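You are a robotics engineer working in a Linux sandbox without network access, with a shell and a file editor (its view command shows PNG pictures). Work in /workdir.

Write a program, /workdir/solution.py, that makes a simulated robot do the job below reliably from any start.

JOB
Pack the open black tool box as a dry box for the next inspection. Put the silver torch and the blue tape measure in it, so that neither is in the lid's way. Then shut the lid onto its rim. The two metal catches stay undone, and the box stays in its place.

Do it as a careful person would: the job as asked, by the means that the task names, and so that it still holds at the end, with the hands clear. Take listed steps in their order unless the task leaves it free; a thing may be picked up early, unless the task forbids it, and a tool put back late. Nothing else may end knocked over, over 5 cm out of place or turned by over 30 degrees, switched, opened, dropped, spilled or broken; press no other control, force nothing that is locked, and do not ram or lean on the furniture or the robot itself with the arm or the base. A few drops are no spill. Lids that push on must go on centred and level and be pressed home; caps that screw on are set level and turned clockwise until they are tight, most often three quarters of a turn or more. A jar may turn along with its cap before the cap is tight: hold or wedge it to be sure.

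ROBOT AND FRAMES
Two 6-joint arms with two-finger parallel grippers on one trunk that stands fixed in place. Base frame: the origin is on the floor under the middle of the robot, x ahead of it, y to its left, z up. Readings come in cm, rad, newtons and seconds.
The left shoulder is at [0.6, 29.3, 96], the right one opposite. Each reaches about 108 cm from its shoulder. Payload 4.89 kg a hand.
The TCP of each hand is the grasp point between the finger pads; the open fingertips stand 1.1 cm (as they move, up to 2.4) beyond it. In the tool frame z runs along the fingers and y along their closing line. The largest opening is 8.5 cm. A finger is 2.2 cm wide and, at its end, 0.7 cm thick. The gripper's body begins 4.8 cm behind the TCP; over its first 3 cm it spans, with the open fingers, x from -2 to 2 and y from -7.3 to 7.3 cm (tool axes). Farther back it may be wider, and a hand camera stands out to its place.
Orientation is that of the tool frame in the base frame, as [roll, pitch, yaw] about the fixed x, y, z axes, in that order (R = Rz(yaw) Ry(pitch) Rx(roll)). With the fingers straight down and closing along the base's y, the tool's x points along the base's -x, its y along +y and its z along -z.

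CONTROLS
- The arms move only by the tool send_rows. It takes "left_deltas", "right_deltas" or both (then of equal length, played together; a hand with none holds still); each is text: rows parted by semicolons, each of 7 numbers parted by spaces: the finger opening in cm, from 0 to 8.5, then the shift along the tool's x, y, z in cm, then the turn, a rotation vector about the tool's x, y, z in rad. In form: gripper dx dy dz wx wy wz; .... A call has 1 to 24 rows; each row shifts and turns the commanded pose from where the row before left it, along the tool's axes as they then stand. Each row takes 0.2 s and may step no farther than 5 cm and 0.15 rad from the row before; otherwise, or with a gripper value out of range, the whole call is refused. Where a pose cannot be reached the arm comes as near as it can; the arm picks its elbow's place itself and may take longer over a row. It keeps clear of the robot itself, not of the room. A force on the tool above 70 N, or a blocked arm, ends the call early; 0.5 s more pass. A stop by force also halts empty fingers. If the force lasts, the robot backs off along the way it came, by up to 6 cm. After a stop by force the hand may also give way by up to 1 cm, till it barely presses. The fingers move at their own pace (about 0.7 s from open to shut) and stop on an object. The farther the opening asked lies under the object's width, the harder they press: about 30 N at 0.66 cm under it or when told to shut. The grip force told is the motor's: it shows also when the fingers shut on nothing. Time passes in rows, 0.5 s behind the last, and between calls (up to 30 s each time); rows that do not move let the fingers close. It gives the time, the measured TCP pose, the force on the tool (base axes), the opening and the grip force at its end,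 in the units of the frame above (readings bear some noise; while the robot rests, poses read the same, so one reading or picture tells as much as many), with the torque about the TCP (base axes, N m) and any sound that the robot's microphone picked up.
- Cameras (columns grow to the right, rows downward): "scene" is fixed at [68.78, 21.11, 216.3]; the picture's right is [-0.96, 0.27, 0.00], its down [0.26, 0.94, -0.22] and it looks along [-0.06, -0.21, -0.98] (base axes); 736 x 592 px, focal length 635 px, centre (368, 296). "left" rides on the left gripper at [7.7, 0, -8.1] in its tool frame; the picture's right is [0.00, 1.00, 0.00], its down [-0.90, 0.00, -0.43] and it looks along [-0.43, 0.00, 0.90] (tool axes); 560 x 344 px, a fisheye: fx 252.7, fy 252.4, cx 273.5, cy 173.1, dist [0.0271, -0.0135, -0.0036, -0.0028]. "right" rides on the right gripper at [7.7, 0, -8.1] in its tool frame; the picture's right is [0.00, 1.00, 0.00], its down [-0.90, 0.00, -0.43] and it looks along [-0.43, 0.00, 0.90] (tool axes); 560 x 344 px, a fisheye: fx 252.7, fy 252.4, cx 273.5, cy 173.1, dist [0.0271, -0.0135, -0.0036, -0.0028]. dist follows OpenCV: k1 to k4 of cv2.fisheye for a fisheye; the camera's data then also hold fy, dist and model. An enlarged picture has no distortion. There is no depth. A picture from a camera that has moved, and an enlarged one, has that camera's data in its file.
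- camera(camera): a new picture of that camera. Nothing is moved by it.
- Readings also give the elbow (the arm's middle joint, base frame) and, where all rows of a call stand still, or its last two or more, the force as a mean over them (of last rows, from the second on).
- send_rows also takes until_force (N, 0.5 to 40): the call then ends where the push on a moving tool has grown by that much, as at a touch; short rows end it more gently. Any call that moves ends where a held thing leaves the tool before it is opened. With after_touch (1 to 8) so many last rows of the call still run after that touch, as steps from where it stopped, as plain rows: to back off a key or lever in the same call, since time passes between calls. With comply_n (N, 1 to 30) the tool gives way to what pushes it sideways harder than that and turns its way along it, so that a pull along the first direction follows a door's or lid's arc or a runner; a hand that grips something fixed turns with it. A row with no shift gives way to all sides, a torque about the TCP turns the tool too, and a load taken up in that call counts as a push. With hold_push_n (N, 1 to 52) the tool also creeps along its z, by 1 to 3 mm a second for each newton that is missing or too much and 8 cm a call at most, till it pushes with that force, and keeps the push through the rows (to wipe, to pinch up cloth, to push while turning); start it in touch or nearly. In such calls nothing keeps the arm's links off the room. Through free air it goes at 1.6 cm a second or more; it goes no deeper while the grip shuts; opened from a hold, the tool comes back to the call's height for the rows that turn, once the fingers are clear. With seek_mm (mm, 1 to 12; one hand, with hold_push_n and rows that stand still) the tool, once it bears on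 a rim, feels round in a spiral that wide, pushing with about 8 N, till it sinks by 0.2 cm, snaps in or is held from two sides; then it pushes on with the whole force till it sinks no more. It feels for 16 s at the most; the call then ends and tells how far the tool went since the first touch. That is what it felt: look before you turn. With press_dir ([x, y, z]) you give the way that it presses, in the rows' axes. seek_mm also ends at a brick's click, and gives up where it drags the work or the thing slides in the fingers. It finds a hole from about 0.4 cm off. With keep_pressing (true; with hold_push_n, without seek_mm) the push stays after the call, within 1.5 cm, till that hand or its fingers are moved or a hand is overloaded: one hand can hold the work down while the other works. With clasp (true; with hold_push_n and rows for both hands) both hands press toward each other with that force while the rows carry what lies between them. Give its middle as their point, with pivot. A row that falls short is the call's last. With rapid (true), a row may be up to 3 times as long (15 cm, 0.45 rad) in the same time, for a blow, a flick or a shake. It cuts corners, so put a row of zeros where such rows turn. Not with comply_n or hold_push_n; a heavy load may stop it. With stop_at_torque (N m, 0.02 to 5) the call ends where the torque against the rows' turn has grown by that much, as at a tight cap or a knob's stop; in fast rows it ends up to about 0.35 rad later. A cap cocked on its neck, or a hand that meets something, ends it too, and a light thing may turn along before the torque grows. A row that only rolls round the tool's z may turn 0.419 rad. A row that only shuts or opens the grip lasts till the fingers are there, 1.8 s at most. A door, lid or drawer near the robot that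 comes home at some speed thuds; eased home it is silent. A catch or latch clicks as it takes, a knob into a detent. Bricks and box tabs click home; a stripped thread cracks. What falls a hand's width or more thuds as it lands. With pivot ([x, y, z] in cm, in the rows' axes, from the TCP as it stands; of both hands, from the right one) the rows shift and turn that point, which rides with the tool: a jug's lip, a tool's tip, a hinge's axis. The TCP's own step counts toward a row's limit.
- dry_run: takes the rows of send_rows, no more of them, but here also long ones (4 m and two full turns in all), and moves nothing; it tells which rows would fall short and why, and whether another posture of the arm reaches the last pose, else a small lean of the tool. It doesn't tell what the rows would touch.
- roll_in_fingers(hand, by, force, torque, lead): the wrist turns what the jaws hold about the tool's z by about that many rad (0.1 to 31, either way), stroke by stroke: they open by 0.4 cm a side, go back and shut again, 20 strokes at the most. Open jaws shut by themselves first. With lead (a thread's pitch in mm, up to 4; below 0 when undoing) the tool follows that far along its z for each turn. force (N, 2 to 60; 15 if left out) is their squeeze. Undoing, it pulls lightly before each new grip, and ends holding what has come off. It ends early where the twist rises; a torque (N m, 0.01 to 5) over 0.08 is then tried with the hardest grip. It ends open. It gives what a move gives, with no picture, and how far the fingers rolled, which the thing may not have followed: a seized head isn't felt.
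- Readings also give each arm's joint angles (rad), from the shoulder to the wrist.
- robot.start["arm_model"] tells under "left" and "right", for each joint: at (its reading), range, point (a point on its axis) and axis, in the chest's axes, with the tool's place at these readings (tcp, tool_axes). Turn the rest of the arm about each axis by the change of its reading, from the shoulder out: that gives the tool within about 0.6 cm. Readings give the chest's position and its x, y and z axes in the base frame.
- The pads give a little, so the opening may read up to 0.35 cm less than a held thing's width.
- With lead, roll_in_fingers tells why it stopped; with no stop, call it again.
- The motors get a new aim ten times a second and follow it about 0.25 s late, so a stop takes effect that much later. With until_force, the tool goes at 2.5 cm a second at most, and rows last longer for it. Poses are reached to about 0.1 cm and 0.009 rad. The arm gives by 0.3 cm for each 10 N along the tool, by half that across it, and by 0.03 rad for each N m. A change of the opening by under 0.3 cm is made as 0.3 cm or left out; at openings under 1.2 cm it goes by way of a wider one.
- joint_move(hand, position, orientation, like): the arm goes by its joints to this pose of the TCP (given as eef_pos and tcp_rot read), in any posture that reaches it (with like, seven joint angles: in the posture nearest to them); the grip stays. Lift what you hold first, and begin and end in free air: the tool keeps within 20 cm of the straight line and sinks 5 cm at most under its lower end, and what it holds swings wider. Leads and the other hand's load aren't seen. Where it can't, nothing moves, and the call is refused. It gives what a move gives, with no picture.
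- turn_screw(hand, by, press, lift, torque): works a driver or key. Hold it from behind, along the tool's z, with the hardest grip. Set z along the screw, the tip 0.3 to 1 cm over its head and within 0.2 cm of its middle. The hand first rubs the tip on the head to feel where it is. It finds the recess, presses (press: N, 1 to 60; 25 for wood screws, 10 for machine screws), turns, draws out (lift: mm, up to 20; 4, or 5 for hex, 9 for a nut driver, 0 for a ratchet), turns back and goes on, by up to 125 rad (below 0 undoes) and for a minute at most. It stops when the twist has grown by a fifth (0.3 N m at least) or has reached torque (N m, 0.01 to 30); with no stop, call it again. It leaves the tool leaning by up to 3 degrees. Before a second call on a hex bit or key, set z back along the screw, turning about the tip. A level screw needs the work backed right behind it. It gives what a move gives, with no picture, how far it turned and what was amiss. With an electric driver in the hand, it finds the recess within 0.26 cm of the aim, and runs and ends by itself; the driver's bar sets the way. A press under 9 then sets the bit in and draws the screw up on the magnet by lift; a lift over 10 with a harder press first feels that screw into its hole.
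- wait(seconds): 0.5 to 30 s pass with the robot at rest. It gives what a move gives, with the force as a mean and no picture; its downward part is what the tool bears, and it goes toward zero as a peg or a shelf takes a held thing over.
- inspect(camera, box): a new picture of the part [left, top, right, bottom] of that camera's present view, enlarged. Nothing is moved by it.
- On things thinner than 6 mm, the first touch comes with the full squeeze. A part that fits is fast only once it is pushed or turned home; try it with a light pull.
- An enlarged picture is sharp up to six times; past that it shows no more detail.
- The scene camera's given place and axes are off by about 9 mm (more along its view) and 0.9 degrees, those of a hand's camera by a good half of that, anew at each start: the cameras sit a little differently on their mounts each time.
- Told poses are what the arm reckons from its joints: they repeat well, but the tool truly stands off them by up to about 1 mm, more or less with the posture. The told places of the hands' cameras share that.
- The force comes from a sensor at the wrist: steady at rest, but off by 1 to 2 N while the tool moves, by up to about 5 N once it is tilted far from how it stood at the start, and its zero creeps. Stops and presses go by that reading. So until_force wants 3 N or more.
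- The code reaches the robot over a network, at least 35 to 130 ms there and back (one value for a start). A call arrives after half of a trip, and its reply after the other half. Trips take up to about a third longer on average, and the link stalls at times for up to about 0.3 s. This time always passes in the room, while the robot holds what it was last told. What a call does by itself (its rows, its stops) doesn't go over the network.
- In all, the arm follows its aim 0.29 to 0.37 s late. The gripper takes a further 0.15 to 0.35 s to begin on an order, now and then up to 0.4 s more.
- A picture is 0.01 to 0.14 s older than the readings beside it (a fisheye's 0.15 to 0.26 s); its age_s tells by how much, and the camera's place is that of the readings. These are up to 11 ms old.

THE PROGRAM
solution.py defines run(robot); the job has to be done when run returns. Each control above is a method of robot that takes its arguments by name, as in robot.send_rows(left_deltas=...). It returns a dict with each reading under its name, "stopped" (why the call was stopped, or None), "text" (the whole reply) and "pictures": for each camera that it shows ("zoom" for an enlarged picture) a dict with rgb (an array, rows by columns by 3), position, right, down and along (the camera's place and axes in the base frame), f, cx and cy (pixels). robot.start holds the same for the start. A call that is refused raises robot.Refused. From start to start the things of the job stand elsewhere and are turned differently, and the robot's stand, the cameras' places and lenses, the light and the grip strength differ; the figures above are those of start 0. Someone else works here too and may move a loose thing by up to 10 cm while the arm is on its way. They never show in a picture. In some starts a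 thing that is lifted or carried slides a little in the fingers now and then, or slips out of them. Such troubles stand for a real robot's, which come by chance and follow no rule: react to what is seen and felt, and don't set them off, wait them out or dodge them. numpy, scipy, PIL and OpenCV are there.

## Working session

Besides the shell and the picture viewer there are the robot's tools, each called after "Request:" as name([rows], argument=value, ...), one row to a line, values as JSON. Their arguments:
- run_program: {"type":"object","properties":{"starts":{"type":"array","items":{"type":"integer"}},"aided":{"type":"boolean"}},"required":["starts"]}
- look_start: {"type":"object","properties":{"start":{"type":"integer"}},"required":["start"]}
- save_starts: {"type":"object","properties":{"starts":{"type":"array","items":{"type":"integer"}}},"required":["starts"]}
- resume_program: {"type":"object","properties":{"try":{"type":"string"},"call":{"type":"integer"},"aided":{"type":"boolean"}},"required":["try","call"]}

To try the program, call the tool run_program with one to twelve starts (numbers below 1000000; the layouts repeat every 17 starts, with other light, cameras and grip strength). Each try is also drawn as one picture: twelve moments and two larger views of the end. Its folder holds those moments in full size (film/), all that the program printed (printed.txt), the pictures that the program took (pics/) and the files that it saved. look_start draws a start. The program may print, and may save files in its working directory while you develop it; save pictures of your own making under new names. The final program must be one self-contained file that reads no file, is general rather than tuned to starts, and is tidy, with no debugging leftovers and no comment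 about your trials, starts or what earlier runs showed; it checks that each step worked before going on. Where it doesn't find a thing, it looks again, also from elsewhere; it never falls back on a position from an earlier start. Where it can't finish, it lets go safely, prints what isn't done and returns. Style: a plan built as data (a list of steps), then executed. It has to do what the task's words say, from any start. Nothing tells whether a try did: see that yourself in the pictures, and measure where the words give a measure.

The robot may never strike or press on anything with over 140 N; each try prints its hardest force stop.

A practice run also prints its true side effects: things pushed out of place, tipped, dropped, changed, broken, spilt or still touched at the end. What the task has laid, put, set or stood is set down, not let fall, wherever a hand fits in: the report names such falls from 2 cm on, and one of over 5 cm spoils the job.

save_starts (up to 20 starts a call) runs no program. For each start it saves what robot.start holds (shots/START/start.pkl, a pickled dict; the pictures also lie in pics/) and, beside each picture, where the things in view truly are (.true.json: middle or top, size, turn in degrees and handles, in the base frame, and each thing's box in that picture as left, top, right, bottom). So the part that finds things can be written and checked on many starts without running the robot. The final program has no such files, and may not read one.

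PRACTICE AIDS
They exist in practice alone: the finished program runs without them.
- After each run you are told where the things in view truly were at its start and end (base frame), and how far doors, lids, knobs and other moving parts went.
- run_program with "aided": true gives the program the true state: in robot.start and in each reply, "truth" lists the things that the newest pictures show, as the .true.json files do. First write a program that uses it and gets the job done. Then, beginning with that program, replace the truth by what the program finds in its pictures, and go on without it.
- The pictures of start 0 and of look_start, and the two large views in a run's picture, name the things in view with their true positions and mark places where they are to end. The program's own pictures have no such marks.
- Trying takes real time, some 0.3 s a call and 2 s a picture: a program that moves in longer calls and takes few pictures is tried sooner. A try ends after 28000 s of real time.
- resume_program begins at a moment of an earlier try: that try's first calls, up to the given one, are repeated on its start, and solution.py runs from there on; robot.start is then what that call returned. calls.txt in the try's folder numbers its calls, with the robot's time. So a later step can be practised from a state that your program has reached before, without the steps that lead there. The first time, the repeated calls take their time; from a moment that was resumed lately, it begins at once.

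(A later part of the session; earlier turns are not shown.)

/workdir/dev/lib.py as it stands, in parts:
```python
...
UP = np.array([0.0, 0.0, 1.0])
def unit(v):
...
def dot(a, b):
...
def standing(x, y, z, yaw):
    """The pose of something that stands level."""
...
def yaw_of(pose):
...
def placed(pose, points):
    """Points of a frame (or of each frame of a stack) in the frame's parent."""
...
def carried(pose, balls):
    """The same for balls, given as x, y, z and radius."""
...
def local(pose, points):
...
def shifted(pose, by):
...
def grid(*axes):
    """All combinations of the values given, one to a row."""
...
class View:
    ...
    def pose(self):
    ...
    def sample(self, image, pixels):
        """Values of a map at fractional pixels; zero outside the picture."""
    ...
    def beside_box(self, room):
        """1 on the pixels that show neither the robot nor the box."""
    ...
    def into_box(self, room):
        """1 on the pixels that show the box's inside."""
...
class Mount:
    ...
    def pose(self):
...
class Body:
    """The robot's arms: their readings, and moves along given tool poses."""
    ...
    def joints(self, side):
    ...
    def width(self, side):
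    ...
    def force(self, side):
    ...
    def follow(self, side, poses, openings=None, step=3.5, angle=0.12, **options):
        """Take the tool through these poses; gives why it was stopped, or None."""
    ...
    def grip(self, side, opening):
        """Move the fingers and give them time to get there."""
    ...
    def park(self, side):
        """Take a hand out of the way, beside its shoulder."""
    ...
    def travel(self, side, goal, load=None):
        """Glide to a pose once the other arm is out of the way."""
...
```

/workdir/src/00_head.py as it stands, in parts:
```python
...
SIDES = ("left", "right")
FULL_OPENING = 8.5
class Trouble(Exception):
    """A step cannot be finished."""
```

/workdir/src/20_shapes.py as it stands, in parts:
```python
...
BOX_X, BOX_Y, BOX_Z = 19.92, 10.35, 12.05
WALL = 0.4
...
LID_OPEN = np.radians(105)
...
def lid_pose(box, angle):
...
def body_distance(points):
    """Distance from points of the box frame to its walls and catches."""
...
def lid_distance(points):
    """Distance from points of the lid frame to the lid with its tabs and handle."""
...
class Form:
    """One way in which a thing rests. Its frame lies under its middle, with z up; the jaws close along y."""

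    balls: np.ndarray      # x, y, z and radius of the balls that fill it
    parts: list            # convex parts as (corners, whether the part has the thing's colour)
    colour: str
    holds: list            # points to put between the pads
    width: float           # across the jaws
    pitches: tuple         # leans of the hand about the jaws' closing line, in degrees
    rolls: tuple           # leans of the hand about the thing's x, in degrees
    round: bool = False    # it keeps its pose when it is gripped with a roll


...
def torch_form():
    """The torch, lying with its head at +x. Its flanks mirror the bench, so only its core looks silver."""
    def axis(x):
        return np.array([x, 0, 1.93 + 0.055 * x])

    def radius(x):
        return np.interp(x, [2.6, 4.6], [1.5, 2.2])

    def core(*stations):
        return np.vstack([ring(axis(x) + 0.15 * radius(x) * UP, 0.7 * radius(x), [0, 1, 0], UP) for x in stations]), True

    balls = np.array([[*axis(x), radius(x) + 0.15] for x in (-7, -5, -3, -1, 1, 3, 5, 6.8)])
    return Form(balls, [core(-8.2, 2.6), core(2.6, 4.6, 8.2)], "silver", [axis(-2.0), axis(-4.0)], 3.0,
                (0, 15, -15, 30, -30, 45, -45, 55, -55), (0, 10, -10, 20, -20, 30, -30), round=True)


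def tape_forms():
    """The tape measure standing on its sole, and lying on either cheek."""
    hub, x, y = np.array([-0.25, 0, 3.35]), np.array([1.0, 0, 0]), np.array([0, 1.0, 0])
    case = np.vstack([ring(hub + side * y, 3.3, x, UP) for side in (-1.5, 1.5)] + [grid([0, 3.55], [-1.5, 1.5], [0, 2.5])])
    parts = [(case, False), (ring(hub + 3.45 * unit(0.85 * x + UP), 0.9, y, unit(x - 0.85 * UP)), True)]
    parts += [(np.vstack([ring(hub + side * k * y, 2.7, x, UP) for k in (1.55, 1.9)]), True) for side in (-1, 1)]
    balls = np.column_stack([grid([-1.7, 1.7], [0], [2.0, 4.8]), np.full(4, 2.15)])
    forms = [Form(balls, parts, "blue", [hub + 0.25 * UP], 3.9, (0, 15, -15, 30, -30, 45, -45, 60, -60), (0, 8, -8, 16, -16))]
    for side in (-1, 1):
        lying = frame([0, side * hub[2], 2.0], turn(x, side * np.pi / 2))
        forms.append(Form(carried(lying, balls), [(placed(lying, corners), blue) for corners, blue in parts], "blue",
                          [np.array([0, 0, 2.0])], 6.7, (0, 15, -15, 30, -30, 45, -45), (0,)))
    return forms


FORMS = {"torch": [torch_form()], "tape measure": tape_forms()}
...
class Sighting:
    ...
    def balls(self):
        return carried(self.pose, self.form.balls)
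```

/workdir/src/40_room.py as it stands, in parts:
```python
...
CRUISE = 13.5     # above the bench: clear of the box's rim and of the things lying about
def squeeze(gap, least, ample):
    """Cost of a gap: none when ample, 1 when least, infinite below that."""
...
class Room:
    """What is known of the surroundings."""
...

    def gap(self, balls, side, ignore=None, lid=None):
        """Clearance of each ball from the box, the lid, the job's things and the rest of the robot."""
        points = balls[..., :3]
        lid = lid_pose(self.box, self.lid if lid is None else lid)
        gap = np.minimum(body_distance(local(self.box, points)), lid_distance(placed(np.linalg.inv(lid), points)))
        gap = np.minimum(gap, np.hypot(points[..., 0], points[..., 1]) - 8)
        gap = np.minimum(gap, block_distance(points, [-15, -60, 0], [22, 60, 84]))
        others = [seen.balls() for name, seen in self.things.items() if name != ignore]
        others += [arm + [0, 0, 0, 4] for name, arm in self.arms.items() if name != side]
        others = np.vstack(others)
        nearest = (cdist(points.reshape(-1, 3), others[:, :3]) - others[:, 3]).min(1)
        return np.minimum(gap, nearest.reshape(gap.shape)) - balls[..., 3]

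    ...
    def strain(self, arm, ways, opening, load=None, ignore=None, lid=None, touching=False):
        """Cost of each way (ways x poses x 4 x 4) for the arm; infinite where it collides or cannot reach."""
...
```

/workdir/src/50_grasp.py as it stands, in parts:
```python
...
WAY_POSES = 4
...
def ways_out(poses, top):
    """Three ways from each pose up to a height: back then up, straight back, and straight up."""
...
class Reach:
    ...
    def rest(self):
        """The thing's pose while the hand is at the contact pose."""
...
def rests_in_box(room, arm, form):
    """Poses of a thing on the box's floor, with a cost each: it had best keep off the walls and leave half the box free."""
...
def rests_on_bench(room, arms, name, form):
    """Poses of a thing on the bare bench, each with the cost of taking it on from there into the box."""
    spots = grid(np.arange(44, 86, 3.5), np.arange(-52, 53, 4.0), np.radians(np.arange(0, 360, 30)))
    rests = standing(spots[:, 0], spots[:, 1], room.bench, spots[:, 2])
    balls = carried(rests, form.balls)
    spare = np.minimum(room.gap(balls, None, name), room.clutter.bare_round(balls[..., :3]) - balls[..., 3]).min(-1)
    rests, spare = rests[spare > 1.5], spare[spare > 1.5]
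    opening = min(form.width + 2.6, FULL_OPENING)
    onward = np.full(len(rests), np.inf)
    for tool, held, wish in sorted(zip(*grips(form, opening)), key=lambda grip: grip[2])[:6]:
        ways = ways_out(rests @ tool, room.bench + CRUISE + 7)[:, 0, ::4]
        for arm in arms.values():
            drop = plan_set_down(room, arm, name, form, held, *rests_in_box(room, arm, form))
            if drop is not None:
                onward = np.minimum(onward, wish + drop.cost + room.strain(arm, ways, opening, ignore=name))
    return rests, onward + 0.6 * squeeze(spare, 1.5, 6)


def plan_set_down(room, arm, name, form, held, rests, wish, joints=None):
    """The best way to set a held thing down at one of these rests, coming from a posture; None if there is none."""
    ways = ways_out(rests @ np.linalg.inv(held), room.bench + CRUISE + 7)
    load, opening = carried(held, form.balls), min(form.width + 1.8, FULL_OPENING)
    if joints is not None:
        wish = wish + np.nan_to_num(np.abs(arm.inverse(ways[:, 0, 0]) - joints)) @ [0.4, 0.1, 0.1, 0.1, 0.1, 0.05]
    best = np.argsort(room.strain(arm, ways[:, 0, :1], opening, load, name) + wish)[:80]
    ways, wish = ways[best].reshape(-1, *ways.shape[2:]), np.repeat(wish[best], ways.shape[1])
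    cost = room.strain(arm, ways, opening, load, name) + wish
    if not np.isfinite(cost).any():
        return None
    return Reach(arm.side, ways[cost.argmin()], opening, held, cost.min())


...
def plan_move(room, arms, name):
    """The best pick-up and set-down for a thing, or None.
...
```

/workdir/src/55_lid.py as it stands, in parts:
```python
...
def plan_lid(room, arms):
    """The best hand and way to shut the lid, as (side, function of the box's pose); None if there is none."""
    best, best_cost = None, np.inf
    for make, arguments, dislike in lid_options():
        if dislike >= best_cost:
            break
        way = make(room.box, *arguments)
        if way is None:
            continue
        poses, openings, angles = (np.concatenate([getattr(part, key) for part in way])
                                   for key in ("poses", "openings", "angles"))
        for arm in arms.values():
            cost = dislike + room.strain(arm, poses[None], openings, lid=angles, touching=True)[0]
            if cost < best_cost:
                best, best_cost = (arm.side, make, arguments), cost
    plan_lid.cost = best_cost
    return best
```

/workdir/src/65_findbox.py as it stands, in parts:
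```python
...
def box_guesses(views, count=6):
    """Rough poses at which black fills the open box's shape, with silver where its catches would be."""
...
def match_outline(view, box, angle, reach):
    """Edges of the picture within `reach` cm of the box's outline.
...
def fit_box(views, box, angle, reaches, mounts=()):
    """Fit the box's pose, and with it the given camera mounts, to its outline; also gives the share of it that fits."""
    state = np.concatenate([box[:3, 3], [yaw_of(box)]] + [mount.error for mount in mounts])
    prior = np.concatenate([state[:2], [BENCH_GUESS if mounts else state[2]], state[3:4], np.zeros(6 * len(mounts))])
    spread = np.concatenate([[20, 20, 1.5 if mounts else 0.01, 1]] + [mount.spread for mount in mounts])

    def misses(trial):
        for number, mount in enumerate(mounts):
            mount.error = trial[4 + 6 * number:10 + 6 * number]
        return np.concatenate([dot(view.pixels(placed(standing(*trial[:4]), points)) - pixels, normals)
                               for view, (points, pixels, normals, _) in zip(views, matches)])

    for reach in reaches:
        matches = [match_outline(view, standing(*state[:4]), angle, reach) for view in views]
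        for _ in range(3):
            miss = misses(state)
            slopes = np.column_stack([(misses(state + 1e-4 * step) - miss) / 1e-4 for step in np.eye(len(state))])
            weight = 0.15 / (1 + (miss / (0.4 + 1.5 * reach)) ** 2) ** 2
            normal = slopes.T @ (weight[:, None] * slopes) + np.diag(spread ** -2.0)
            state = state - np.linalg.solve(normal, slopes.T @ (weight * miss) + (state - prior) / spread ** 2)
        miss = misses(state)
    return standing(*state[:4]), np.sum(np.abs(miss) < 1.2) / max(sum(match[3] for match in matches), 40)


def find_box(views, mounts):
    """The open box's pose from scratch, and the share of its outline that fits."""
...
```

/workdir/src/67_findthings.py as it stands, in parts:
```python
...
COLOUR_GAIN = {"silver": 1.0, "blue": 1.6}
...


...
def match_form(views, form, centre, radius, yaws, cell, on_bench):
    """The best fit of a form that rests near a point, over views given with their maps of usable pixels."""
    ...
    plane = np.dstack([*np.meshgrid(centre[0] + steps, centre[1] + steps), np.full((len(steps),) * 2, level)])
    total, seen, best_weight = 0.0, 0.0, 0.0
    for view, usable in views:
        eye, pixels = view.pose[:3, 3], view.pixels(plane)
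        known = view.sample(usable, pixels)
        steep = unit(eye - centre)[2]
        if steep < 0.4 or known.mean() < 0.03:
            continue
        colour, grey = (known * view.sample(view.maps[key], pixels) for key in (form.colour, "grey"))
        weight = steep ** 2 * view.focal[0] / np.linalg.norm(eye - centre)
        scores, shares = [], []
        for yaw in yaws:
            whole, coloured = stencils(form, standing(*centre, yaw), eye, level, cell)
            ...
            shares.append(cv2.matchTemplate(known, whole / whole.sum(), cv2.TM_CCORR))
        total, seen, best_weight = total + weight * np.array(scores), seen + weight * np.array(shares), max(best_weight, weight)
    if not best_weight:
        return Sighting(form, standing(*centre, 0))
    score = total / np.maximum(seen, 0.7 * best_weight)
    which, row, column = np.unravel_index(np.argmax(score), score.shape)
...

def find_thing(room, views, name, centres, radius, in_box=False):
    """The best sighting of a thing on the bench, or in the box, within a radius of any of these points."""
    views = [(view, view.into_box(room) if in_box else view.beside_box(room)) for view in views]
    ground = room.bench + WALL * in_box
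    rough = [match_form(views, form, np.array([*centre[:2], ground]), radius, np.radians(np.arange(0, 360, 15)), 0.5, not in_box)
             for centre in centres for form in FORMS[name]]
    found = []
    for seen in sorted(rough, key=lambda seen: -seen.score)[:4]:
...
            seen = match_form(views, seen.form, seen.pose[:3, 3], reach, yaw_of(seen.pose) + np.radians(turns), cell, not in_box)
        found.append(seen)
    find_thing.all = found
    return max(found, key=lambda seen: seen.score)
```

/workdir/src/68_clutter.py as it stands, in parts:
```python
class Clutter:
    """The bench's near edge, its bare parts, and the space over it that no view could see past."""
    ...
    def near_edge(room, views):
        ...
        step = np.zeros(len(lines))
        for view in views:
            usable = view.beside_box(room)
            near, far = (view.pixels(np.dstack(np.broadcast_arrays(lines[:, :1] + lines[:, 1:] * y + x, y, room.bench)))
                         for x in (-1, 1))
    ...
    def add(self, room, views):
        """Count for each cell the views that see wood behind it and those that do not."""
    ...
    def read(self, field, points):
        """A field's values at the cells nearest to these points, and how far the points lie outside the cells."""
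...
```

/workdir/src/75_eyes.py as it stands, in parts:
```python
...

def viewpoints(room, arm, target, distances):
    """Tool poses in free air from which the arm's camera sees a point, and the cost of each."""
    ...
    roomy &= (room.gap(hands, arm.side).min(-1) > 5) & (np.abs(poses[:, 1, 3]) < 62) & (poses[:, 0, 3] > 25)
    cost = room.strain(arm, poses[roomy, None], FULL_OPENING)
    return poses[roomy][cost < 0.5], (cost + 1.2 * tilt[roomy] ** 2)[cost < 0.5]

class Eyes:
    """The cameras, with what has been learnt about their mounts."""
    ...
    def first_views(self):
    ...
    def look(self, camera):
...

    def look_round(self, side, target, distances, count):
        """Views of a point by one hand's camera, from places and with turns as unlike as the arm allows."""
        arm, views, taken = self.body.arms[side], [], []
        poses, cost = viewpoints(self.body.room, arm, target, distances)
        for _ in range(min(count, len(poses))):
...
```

```bash
cd /workdir; python - <<'EOF'
p='/workdir/src/68_clutter.py'; s=open(p).read()
s=s.replace("""        for view in views:
            pixels = view.pixels(self.points)
""","""        for seen in room.things.values():
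            self.passed += cdist(self.points.reshape(-1, 3), seen.balls()[:, :3]).min(1).reshape(self.passed.shape) < 4
        for view in views:
            pixels = view.pixels(self.points)
""")
open(p,'w').write(s)
p='/workdir/src/50_grasp.py'; s=open(p).read()
s=s.replace("""    return rests, onward + 0.6 * squeeze(spare, 1.5, 6)""","""    cost = onward + 0.6 * squeeze(spare, 1.5, 6)
    return rests[cost < 3], cost[cost < 3]""")
s=s.replace("""    ways = ways_out(rests @ np.linalg.inv(held), room.bench + CRUISE + 7)
    load,""","""    if not len(rests):
        return None
    ways = ways_out(rests @ np.linalg.inv(held), room.bench + CRUISE + 7)
    load,""")
open(p,'w').write(s)
p='/workdir/src/20_shapes.py'; s=open(p).read()
s=s.replace("""    colour: str
""","""    colour: str
    sure: float            # the score from which a match in the pictures is this thing
""")
s=s.replace('"silver", [axis','"silver", 0.6, [axis').replace('Form(balls, parts, "blue", [','Form(balls, parts, "blue", 0.35, [').replace('for corners, blue in parts], "blue",','for corners, blue in parts], "blue", 0.35,')
s=s.replace("""        return carried(self.pose, self.form.balls)
""","""        return carried(self.pose, self.form.balls)

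    @property
    def place(self):
        return self.pose[:3, 3]

    @property
    def sure(self):
        return self.score >= self.form.sure
""")
open(p,'w').write(s)
p='/workdir/src/67_findthings.py'; s=open(p).read()
s=s.replace('SURE = 0.45     # a match of at least this score is the thing\n','')
s=s.replace("""    total, seen, best_weight = 0.0, 0.0, 0.0
    for view, usable in views:
        eye, pixels = view.pose[:3, 3], view.pixels(plane)
        known = view.sample(usable, pixels)
        steep = unit(eye - centre)[2]
        if steep < 0.4 or known.mean() < 0.03:
            continue
        colour, grey = (known * view.sample(view.maps[key], pixels) for key in (form.colour, "grey"))
        weight = steep ** 2 * view.focal[0] / np.linalg.norm(eye - centre)
        scores, shares = [], []
""","""    flats = []
    for view, usable in views:
        eye, pixels = view.pose[:3, 3], view.pixels(plane)
        known, steep = view.sample(usable, pixels), unit(eye - centre)[2]
        if steep > 0.4 and known.mean() > 0.02:
            flats.append((eye, steep ** 2 * view.focal[0] / np.linalg.norm(eye - centre), known,
                          *(known * view.sample(view.maps[key], pixels) for key in (form.colour, "grey"))))
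    if all(colour.sum() * cell ** 2 < 0.4 for *_, colour, _ in flats):
        return Sighting(form, standing(*centre, 0))
    total, seen = 0.0, 0.0
    for eye, weight, known, colour, grey in flats:
        scores, shares = [], []
""")
s=s.replace("""        total, seen, best_weight = total + weight * np.array(scores), seen + weight * np.array(shares), max(best_weight, weight)
    if not best_weight:
        return Sighting(form, standing(*centre, 0))
    score = total / np.maximum(seen, 0.7 * best_weight)""","""        total, seen = total + weight * np.array(scores), seen + weight * np.array(shares)
    score = total / np.maximum(seen, 0.7 * max(flat[1] for flat in flats))""")
a=s.index("def find_thing")
s=s[:a]+'''def find_thing(room, views, name, centres, radius, in_box=False):
    """The best sightings of a thing on the bench, or in the box, within a radius of any of these points; the best first."""
    views = [(view, view.into_box(room) if in_box else view.beside_box(room)) for view in views]
    ground = room.bench + WALL * in_box
    rough = [match_form(views, form, np.array([*centre[:2], ground]), radius, np.radians(np.arange(0, 360, 15)), 0.5, not in_box)
             for centre in centres for form in FORMS[name]]
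    found = []
    for seen in sorted(rough, key=lambda seen: -seen.score)[:4]:
        for reach, turns, cell in ((3, np.arange(0, 360, 12), 0.35), (1.2, grid([0, 180], np.arange(-8, 9, 2)).sum(1), 0.2)):
            seen = match_form(views, seen.form, seen.place, reach, yaw_of(seen.pose) + np.radians(turns), cell, not in_box)
        found.append(seen)
    return sorted(found, key=lambda seen: -seen.score)


'''
open(p,'w').write(s)
p='/workdir/src/55_lid.py'; s=open(p).read()
s=s.replace("    plan_lid.cost = best_cost\n","").replace("as (side, function of the box's pose); None if there is none.","as the side, the way's function and its arguments; None if there is none.")
s="# ---------------------------------------------------------------- planning how to shut the lid\n\n\n"+s
open(p,'w').write(s)
EOF
cat > src/80_job.py <<'EOF'
# ---------------------------------------------------------------- the job

BENCH_TILES = grid([56, 82], [-52, -26, 0, 26, 52])
BOX_FITS = 0.5     # share of the box's outline that has to be found in the pictures


def nearer_side(point):
    return SIDES[int(point[1] < 0)]


class Job:
    """The steps of the job, with all that is known of the scene."""

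    def __init__(self, robot):
        self.room = Room()
        self.body = Body(robot, self.room)
        self.eyes = Eyes(self.body)
        self.box_views = []
        self.packed = set()

    # ---- the box

    def measure_box(self):
        """Find the box from afar, then fit it and the cameras' mounts to views from several sides."""
        room, body, eyes = self.room, self.body, self.eyes
        views = eyes.first_views()
        room.box, support = find_box(views, eyes.mounts.values())
        for side in SIDES:
            body.park(side)
        views.append(eyes.look("scene"))
        for distances in ([40, 48], [56, 62]):
            if support < BOX_FITS + 0.1:
                views += [view for side in SIDES for view in eyes.look_round(side, np.array([70, 0, room.bench]), [68], 2)]
                room.box, support = find_box(views, eyes.mounts.values())
            if support >= BOX_FITS:
                for side in SIDES:
                    views += eyes.look_round(side, placed(room.box, [[0, 3, 10]])[0], distances, 3)
                room.box, support = fit_box(views, room.box, LID_OPEN, (2, 1.2, 0.6, 0.3, 0.3), eyes.mounts.values())
            if support >= BOX_FITS:
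                self.box_views = views
                print(f"box at {room.box[:3, 3].round(1)}, {support:.0%} of its outline fits")
                return
        raise Trouble("the open box was not found")

    def box_has_moved(self, views):
        """Whether fresh views show the box off its known place; if so, it is measured anew."""
        room = self.room
        here = outline_support(views, room.box, room.lid)
        box, there = fit_box(views, room.box, room.lid, (2, 1, 0.5, 0.3))
        print(f"   box check {here:.2f} {there:.2f}", (box - room.box)[:3, 3].round(2))
        if here < 0.25:
            box, there = max((fit_box(views, guess, room.lid, (4, 3, 2, 1, 0.5)) for guess in [box] + box_guesses(views)),
                             key=lambda fit: fit[1])
        if there < max(here + 0.15, BOX_FITS) or np.abs(placed(box - room.box, [[20, 0, 0], [-20, 0, 0]])).max() < 0.4:
            return False
        room.box = box
        print(f"the box has moved to {box[:3, 3].round(1)}")
        return True

    # ---- finding the things

    def find_things(self):
        close = [view for name in FORMS for view in self.locate(name, self.box_views)]
        self.room.clutter = Clutter(self.room, self.box_views + close)

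    def locate(self, name, views):
        """Find a thing on the bench or in the box, and make sure of it from near by; gives the near views."""
        room, eyes = self.room, self.eyes
        room.things.pop(name, None)
        self.packed.discard(name)
        for stations in ([], [(62, -35), (62, 35)], [(70, -55), (70, -15), (70, 15), (70, 55)]):
            if stations:
                views = [view for x, y in stations
                         for view in eyes.look_round(nearer_side([x, y]), np.array([x, y, room.bench]), [40, 48], 2)]
            candidates = find_thing(room, views, name, BENCH_TILES, 14)
            inside = find_thing(room, views, name, placed(room.box, [[-9, 0, 0], [9, 0, 0]]), 12, True)
            tried = []
            for seen in sorted(candidates + inside, key=lambda seen: -seen.score):
                if seen.score < 0.5 * seen.form.sure or any(np.linalg.norm(seen.place - place) < 8 for place in tried):
                    continue
                tried.append(seen.place)
                in_box = room.in_box(seen.place)
                close = eyes.look_round(nearer_side(seen.place), seen.place + 2 * UP, [25, 32, 40], 2, in_box)
                if any(self.sight(name, [view], seen.place, in_box) for view in reversed(close)):
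                    return close
        raise Trouble(f"the {name} was not found")

    def sight(self, name, views, near, in_box):
        """Look for a thing near a place in these views, and note where it is if it is there for sure."""
        seen = find_thing(self.room, views, name, [near], 13, in_box)[0]
        print(f"   {name} in_box={in_box} at {seen.place.round(1)} yaw {np.degrees(yaw_of(seen.pose)):.0f} score {seen.score:.2f}")
        if seen.sure and self.room.in_box(seen.place) == in_box:
            self.room.things[name] = seen
            if in_box:
                self.packed.add(name)
            return True
        return False

    def search_again(self, name):
        for side in SIDES:
            self.body.park(side)
        self.room.clutter.add(self.room, self.locate(name, [self.eyes.look("scene")]))

    # ---- packing

    def pack_next(self):
        """Put a thing into the box; the one on its open side goes first, which makes room there."""
        waiting = [name for name in FORMS if name not in self.packed]
        if not waiting:
            return
        name = min(waiting, key=lambda name: local(self.room.box, self.room.things[name].place)[1])
        for _ in range(10):
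            move = plan_move(self.room, self.body.arms, name)
            if move is None:
                raise Trouble(f"neither arm has a free way to take the {name} to the box")
            print(f"   plan {move[0].side} {move[0].cost:.2f} {move[1].cost:.2f} to {move[1].rest[:3, 3].round(1)}")
            if not self.move_thing(name, *move):
                self.search_again(name)
            if name in self.packed:
                print(f"the {name} is in the box")
                return
        raise Trouble(f"the {name} could not be brought into the box")

    def move_thing(self, name, pick, drop):
        """One go at a planned move; gives whether it is known afterwards where the thing is."""
        body, room, side = self.body, self.room, pick.side
        planned = room.things[name]
        if body.travel(side, pick.way[-1]) or body.follow(side, pick.way[:WAY_POSES - 1:-1], pick.opening, step=2.5):
            return self.back_out(pick, False)
        seen = find_thing(room, [self.eyes.look(side)], name, [planned.place], 13)[0]
        off = np.linalg.norm(seen.place - planned.place)
        print(f"   standoff: off {off:.2f} score {seen.score:.2f}")
        if not seen.sure and (off > 1.5 or seen.score < 0.5 * seen.form.sure):
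            return self.back_out(pick, False)
        if seen.sure:
            room.things[name] = seen
            way = seen.pose @ np.linalg.inv(planned.pose) @ pick.way
            if (seen.form is not planned.form or off > 1.5 or np.cos(yaw_of(seen.pose) - yaw_of(planned.pose)) < 0.985
                    or room.strain(body.arms[side], way[None], pick.opening, ignore=name)[0] > pick.cost + 0.7):
                return self.back_out(pick, True)
            pick.way = way
        if not self.take(name, pick):
            return self.back_out(pick, False)
        return self.deliver(name, pick, drop)

    def back_out(self, reach, known):
        """Open the hand and take it back along its way to free air."""
        body, side = self.body, reach.side
        nearest = np.linalg.norm(reach.way[:, :3, 3] - body.pose(side)[:3, 3], axis=1)
        if nearest.min() < 5:
            if body.asked[side] < reach.opening:
                body.grip(side, reach.opening)
            body.follow(side, reach.way[min(nearest.argmin() + 1, len(nearest) - 1):], step=1.5)
        return known

    def take(self, name, pick):
        """Go round the thing with the fingers, see that it is still there, and grip it."""
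        body, side, planned = self.body, pick.side, self.room.things[name]
        if body.follow(side, pick.way[WAY_POSES::-1], until_force=8):
            return False
        seen = find_thing(self.room, [self.eyes.look(side)], name, [planned.place], 11)[0]
        print(f"   at grip: off {np.linalg.norm(seen.place - planned.place):.2f} score {seen.score:.2f}")
        if seen.sure and np.linalg.norm(seen.place - planned.place) > 1.8:
            return False
        body.grip(side, 0)
        print(f"   width {body.width(side):.2f} force {body.force(side)}")
        return self.holds(side, planned.form)

    def holds(self, side, form):
        return self.body.asked[side] == 0 and abs(self.body.width(side) - form.width) < 1.1

    def deliver(self, name, pick, drop):
        """Carry the gripped thing to its rest and set it down there; gives whether it was then seen there."""
        body, room, side = self.body, self.room, pick.side
        form = room.things.pop(name).form
        load, in_box = carried(pick.held, form.balls), room.in_box(drop.rest[:3, 3])
        body.follow(side, pick.way[1:], step=1.2)
        for _ in range(4):
            if not self.holds(side, form):
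                break
            if not body.travel(side, drop.way[-1], load):
                if not self.box_has_moved([self.eyes.look(side), self.eyes.look("scene")]):
                    if self.set_down(drop, form):
                        self.back_out(drop, True)
                        return self.sight(name, [self.eyes.look(side)], drop.rest[:3, 3], in_box)
                    body.follow(side, drop.way[-1:], step=1.5)
            arm = body.arms[side]
            rests = rests_in_box(room, arm, form) if in_box else rests_on_bench(room, body.arms, name, form)
            drop = plan_set_down(room, arm, name, form, pick.held, *rests, body.joints(side))
            if drop is None:
                break
        if self.holds(side, form):
            raise Trouble(f"the {name} could not be set down")
        print(f"the {name} has slipped out of the fingers")
        body.grip(side, FULL_OPENING)
        return False

    def set_down(self, drop, form):
        """Lower the held thing till it bears on the ground; gives whether it does."""
        body, side, contact = self.body, drop.side, drop.way[0]
        way = np.concatenate([drop.way[:0:-1], shifted(contact, np.outer([0.9, -1.5], UP))])
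        body.follow(side, way, step=0.5, until_force=11)
        off = body.pose(side)[:3, 3] - contact[:3, 3]
        print(f"   set down off {off.round(2)} force {body.force(side)} width {body.width(side)}")
        return self.holds(side, form) and np.linalg.norm(off) < 3

    # ---- the lid

    def check_contents(self):
        """See from above that both things lie on the box's floor, well under its rim."""
        for name in FORMS:
            place = self.room.things[name].place
            views = self.eyes.look_round(nearer_side(place), place + 2 * UP, [32, 40], 1, True)
            if not self.sight(name, views, place, True):
                self.search_again(name)
                self.pack_next()

    def shut_lid(self):
        body, room = self.body, self.room
        for _ in range(3):
            plan = plan_lid(room, body.arms)
            if plan is None:
                raise Trouble("neither arm has a free way to shut the lid")
            side, make, arguments = plan
            print("   lid plan", side, make.__name__, np.round(arguments, 2))
            way = make(room.box, *arguments)
            if body.travel(side, way[0].poses[0]) or self.box_has_moved([self.eyes.look(side), self.eyes.look("scene")]):
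                continue
            for stretch in way:
                pace = LID_PACES[stretch.kind]
                if stretch.kind in ("pinch", "release"):
                    stopped = body.grip(side, stretch.openings[-1])
                else:
                    stopped = body.follow(side, stretch.poses, stretch.openings, **pace)
                print(f"   {stretch.kind}: {stopped} force {body.force(side)} width {body.width(side)} off {(body.pose(side) - stretch.poses[-1])[:3, 3].round(2)}",
                      [t.get("now") for t in body.reading.get("truth", []) if t["name"] == "tool box lid"])
            room.lid = 0.0
            return

    def finish(self):
        for side in SIDES:
            self.body.park(side)
        print(outline_support([self.eyes.look("scene")], self.room.box, 0.0))

    def let_go(self):
        pass


LID_PACES = {"reach": dict(step=1.0, until_force=8), "hook": dict(step=0.4), "swing": dict(step=0.8, angle=0.05),
             "land": dict(step=0.15, until_force=8), "leave": dict(step=1.0), "pinch": {}, "release": {}}

PLAN = [
    ("find and measure the open box", Job.measure_box),
    ("find the torch and the tape measure", Job.find_things),
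    ("put the first of the two into the box", Job.pack_next),
    ("put the second into the box", Job.pack_next),
    ("see that both lie inside, under the rim", Job.check_contents),
    ("shut the lid onto its rim", Job.shut_lid),
    ("take the hands clear", Job.finish),
]


def run(robot):
    job = Job(robot)
    for number, (label, step) in enumerate(PLAN):
        try:
            step(job)
        except (Trouble, robot.Refused) as trouble:
            job.let_go()
            print(f"Stopped: {trouble}. Not done: " + "; ".join(label for label, _ in PLAN[number:]) + ".")
            return
        print("done:", label)
EOF
python - <<'EOF'
p='/workdir/src/65_findbox.py'; s=open(p).read()
s=s.replace('''def find_box(views, mounts):''','''def outline_support(views, box, angle):
    """The share of the box's outline that the views show where it should be."""
    matches = [match_outline(view, box, angle, 0.3) for view in views]
    fitting = sum(np.sum(np.abs(dot(view.pixels(placed(box, points)) - pixels, normals)) < 1.5)
                  for view, (points, pixels, normals, _) in zip(views, matches))
    return fitting / max(sum(match[3] for match in matches), 40)


def find_box(views, mounts):''')
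s=s.replace("""        miss = misses(state)
    return standing(*state[:4]), np.sum(np.abs(miss) < 1.2) / max(sum(match[3] for match in matches), 40)""","""    misses(state)
    return standing(*state[:4]), outline_support(views, standing(*state[:4]), angle)""")
open(p,'w').write(s)
p='/workdir/src/40_room.py'; s=open(p).read()
s=s.replace('''    def gap(self, balls''','''    def in_box(self, point):
        return bool((np.abs(local(self.box, point)[:2]) < [BOX_X, BOX_Y]).all())

    def gap(self, balls''')
open(p,'w').write(s)
p='/workdir/src/75_eyes.py'; s=open(p).read()
s=s.replace("def viewpoints(room, arm, target, distances):","def viewpoints(room, arm, target, distances, unhidden):")
s=s.replace("""    cost = room.strain(arm, poses[roomy, None], FULL_OPENING)
""","""    if unhidden:
        rays = target - np.linspace(0.1, 1, 40)[:, None, None] * far[:, None] * sight
        roomy &= room.gap(np.concatenate([rays, 0 * rays[..., :1]], -1), arm.side, room.things).min(0) > 1.5
    cost = room.strain(arm, poses[roomy, None], FULL_OPENING)
""")
s=s.replace("def look_round(self, side, target, distances, count):","def look_round(self, side, target, distances, count, unhidden=False):").replace("viewpoints(self.body.room, arm, target, distances)","viewpoints(self.body.room, arm, target, distances, unhidden)")
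s=s.replace("""        roomy &= room.gap(np.concatenate([rays, 0 * rays[..., :1]], -1), arm.side, room.things).min(0) > 1.5""","""        roomy &= room.box_distance(rays).min(0) > 1.5""")
open(p,'w').write(s)
p='/workdir/src/40_room.py'; s=open(p).read()
s=s.replace('''    def gap(self, balls''','''    def box_distance(self, points, lid=None):
        lid = lid_pose(self.box, self.lid if lid is None else lid)
        return np.minimum(body_distance(local(self.box, points)), lid_distance(placed(np.linalg.inv(lid), points)))

    def gap(self, balls''')
s=s.replace("""        lid = lid_pose(self.box, self.lid if lid is None else lid)
        gap = np.minimum(body_distance(local(self.box, points)), lid_distance(placed(np.linalg.inv(lid), points)))
        gap = np.minimum(gap, np.hypot""","""        gap = np.minimum(self.box_distance(points, lid), np.hypot""")
open(p,'w').write(s)
p='/workdir/src/80_job.py'; s=open(p).read()
s=s.replace("[25, 32, 40], 2, in_box)","[25, 32, 40], 2, True)")
open(p,'w').write(s)
EOF
cat > dev/mock.py <<'EOF'
EOF
dev/build.sh dev/hook.py; python -c "import solution"; cd dev; python t2.py 21 18
```

```text
21 NONE | tape l c0.0+0.3 tilt0 box z20 x5 0.5+0.1s
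18 | torc r c0.0+0.4 tilt0 box z21 x13 0.6+0.1s | tape l c0.0+0.7 tilt15 [ 62. -28.] z44 x8 13.4+0.5s | tape r c0.0+0.3 tilt0 box z23 x11 0.6+0.1s
```

Request:
run_program(starts=[34], aided=true)

```text
start 34: the program ran to its end; ended at 259 s after 106 calls; force stops 0; side effects: none; picture: runs/012_start34/film.png
truly, at the start (base frame, cm): torch middle [71.0, -37.2, 95.2], turned 143.0 degrees; tool box middle [72.6, -3.0, 99.1], turned -88.0 degrees; tape measure middle [61.6, 36.6, 96.3], turned -46.0 degrees; tool box lid middle [90.6, -2.4, 114.8], turned to 105.0 degrees (shut 0.0, open 105.0); right tool box catch middle [59.9, -14.7, 101.4], turned to 90.0 degrees (shut 0.0, open 90.0); left tool box catch middle [59.2, 7.7, 101.4], turned to 90.0 degrees (shut 0.0, open 90.0)
truly, at the end (base frame, cm): torch middle [73.2, -9.3, 95.6], turned 121.0 degrees; tool box middle [72.6, -3.0, 99.1], turned -88.0 degrees; tape measure middle [71.0, 6.2, 96.7], turned -133.0 degrees; tool box lid middle [72.7, -3.0, 109.8], turned to -0.0 degrees (shut 0.0, open 105.0)
truly, parts that move: tool box lid turns from 0 (shut) to 105 (open) degrees: 105 at the start, -0 to 105 on the way, -0 at the end; right tool box catch turns from 0 (shut) to 90 (open) degrees: 90 at the start, 90 to 90 on the way, 90 at the end; left tool box catch turns from 0 (shut) to 90 (open) degrees: 90 at the start, 90 to 90 on the way, 90 at the end; kitchen scale tare button slides from 0 (shut) to 2 (open) mm: -0 at the start, -0 to -0 on the way, -0 at the end; camera box inner flap turns from 0 (shut) to 150 (open) degrees: 93 at the start, 93 to 93 on the way, 93 at the end; camera box dust flap turns from 0 (shut) to 140 (open) degrees: 88.8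 at the start, 88.8 to 88.8 on the way, 88.8 at the end; recorder power button slides from 0 (shut) to 2 (open) mm: -0 at the start, -0 to -0 on the way, -0 at the end; camera box end flap turns from 0 (shut) to 160 (open) degrees: 90 at the start, 90 to 90 on the way, 90 at the end
box at [73.  -3.2 93.1], 90% of its outline fits
done: find and measure the open box
   torch in_box=False at [ 71.1 -37.3  93.1] yaw 144 score 0.85
   tape measure in_box=False at [61.6 36.2 93.1] yaw -51 score 0.41
done: find the torch and the tape measure
   plan left 0.00 0.31 to [70.7  5.8 93.5]
   standoff: off 0.15 score 0.66
   at grip: off 0.49 score 0.60
   width 3.19 force [0.2 0.3 0.5]
   box check 0.89 0.89 [-0.02 -0.03  0.  ]
   [stopped] 56 stopped in row 16 (left hand): the force on the tool changed by as much as was asked; the commanded pose now lies on the row's line, as far along as the tool got
   set down off [-0.03  0.02  0.66] force [ 1.  -0.3 -2.5] width 3.19
   tape measure in_box=True at [70.7  5.8 93.5] yaw -133 score 0.78
the tape measure is in the box
done: put the first of the two into the box
   plan right 0.00 0.27 to [73.2 -9.2 93.5]
   standoff: off 0.34 score 0.88
   at grip: off 0.34 score 0.70
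   width 2.96 force [-0.4 -0.3  0.9]
   box check 0.91 0.91 [-0.01 -0.03  0.  ]
   [stopped] 77 stopped in row 19 (right hand): the force on the tool changed by as much as was asked; the commanded pose now lies on the row's line, as far along as the tool got
   set down off [ 0.04 -0.   -0.02] force [ 0.1 -0.1  1.5] width 2.96
   torch in_box=True at [73.2 -9.2 93.5] yaw 120 score 0.73
the torch is in the box
done: put the second into the box
   torch in_box=True at [73.2 -9.2 93.5] yaw 122 score 0.71
   tape measure in_box=True at [70.7  5.8 93.5] yaw -135 score 0.72
done: see that both lie inside, under the rim
   lid plan right tab_way [ 0.    0.    1.08 -0.38]
   box check 0.89 0.88 [ 0.03  0.02 -0.  ]
   reach: None force [-1.7  0.6  0.2] width 3.95 off [ 0.08  0.01 -0.02] [105.0]
   hook: None force [-0.8  1.2  0.9] width 2.7 off [0.02 0.01 0.05] [105.0]
   swing: None force [-1.2  0.5 -1.8] width 7.52 off [ 0.07 -0.05 -0.1 ] [8.0]
   land: None force [-1.8  0.9  0.5] width 7.49 off [0.04 0.04 0.06] [-0.0]
   leave: None force [-1.   1.1  0.2] width 7.49 off [-0.03 -0.06 -0.03] [-0.0]
   leave: None force [-1.5  0.9  0.1] width 7.49 off [0.06 0.04 0.02] [-0.0]
done: shut the lid onto its rim
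0.7875
done: take the hands clear
cpu 20.7 calls 106
```

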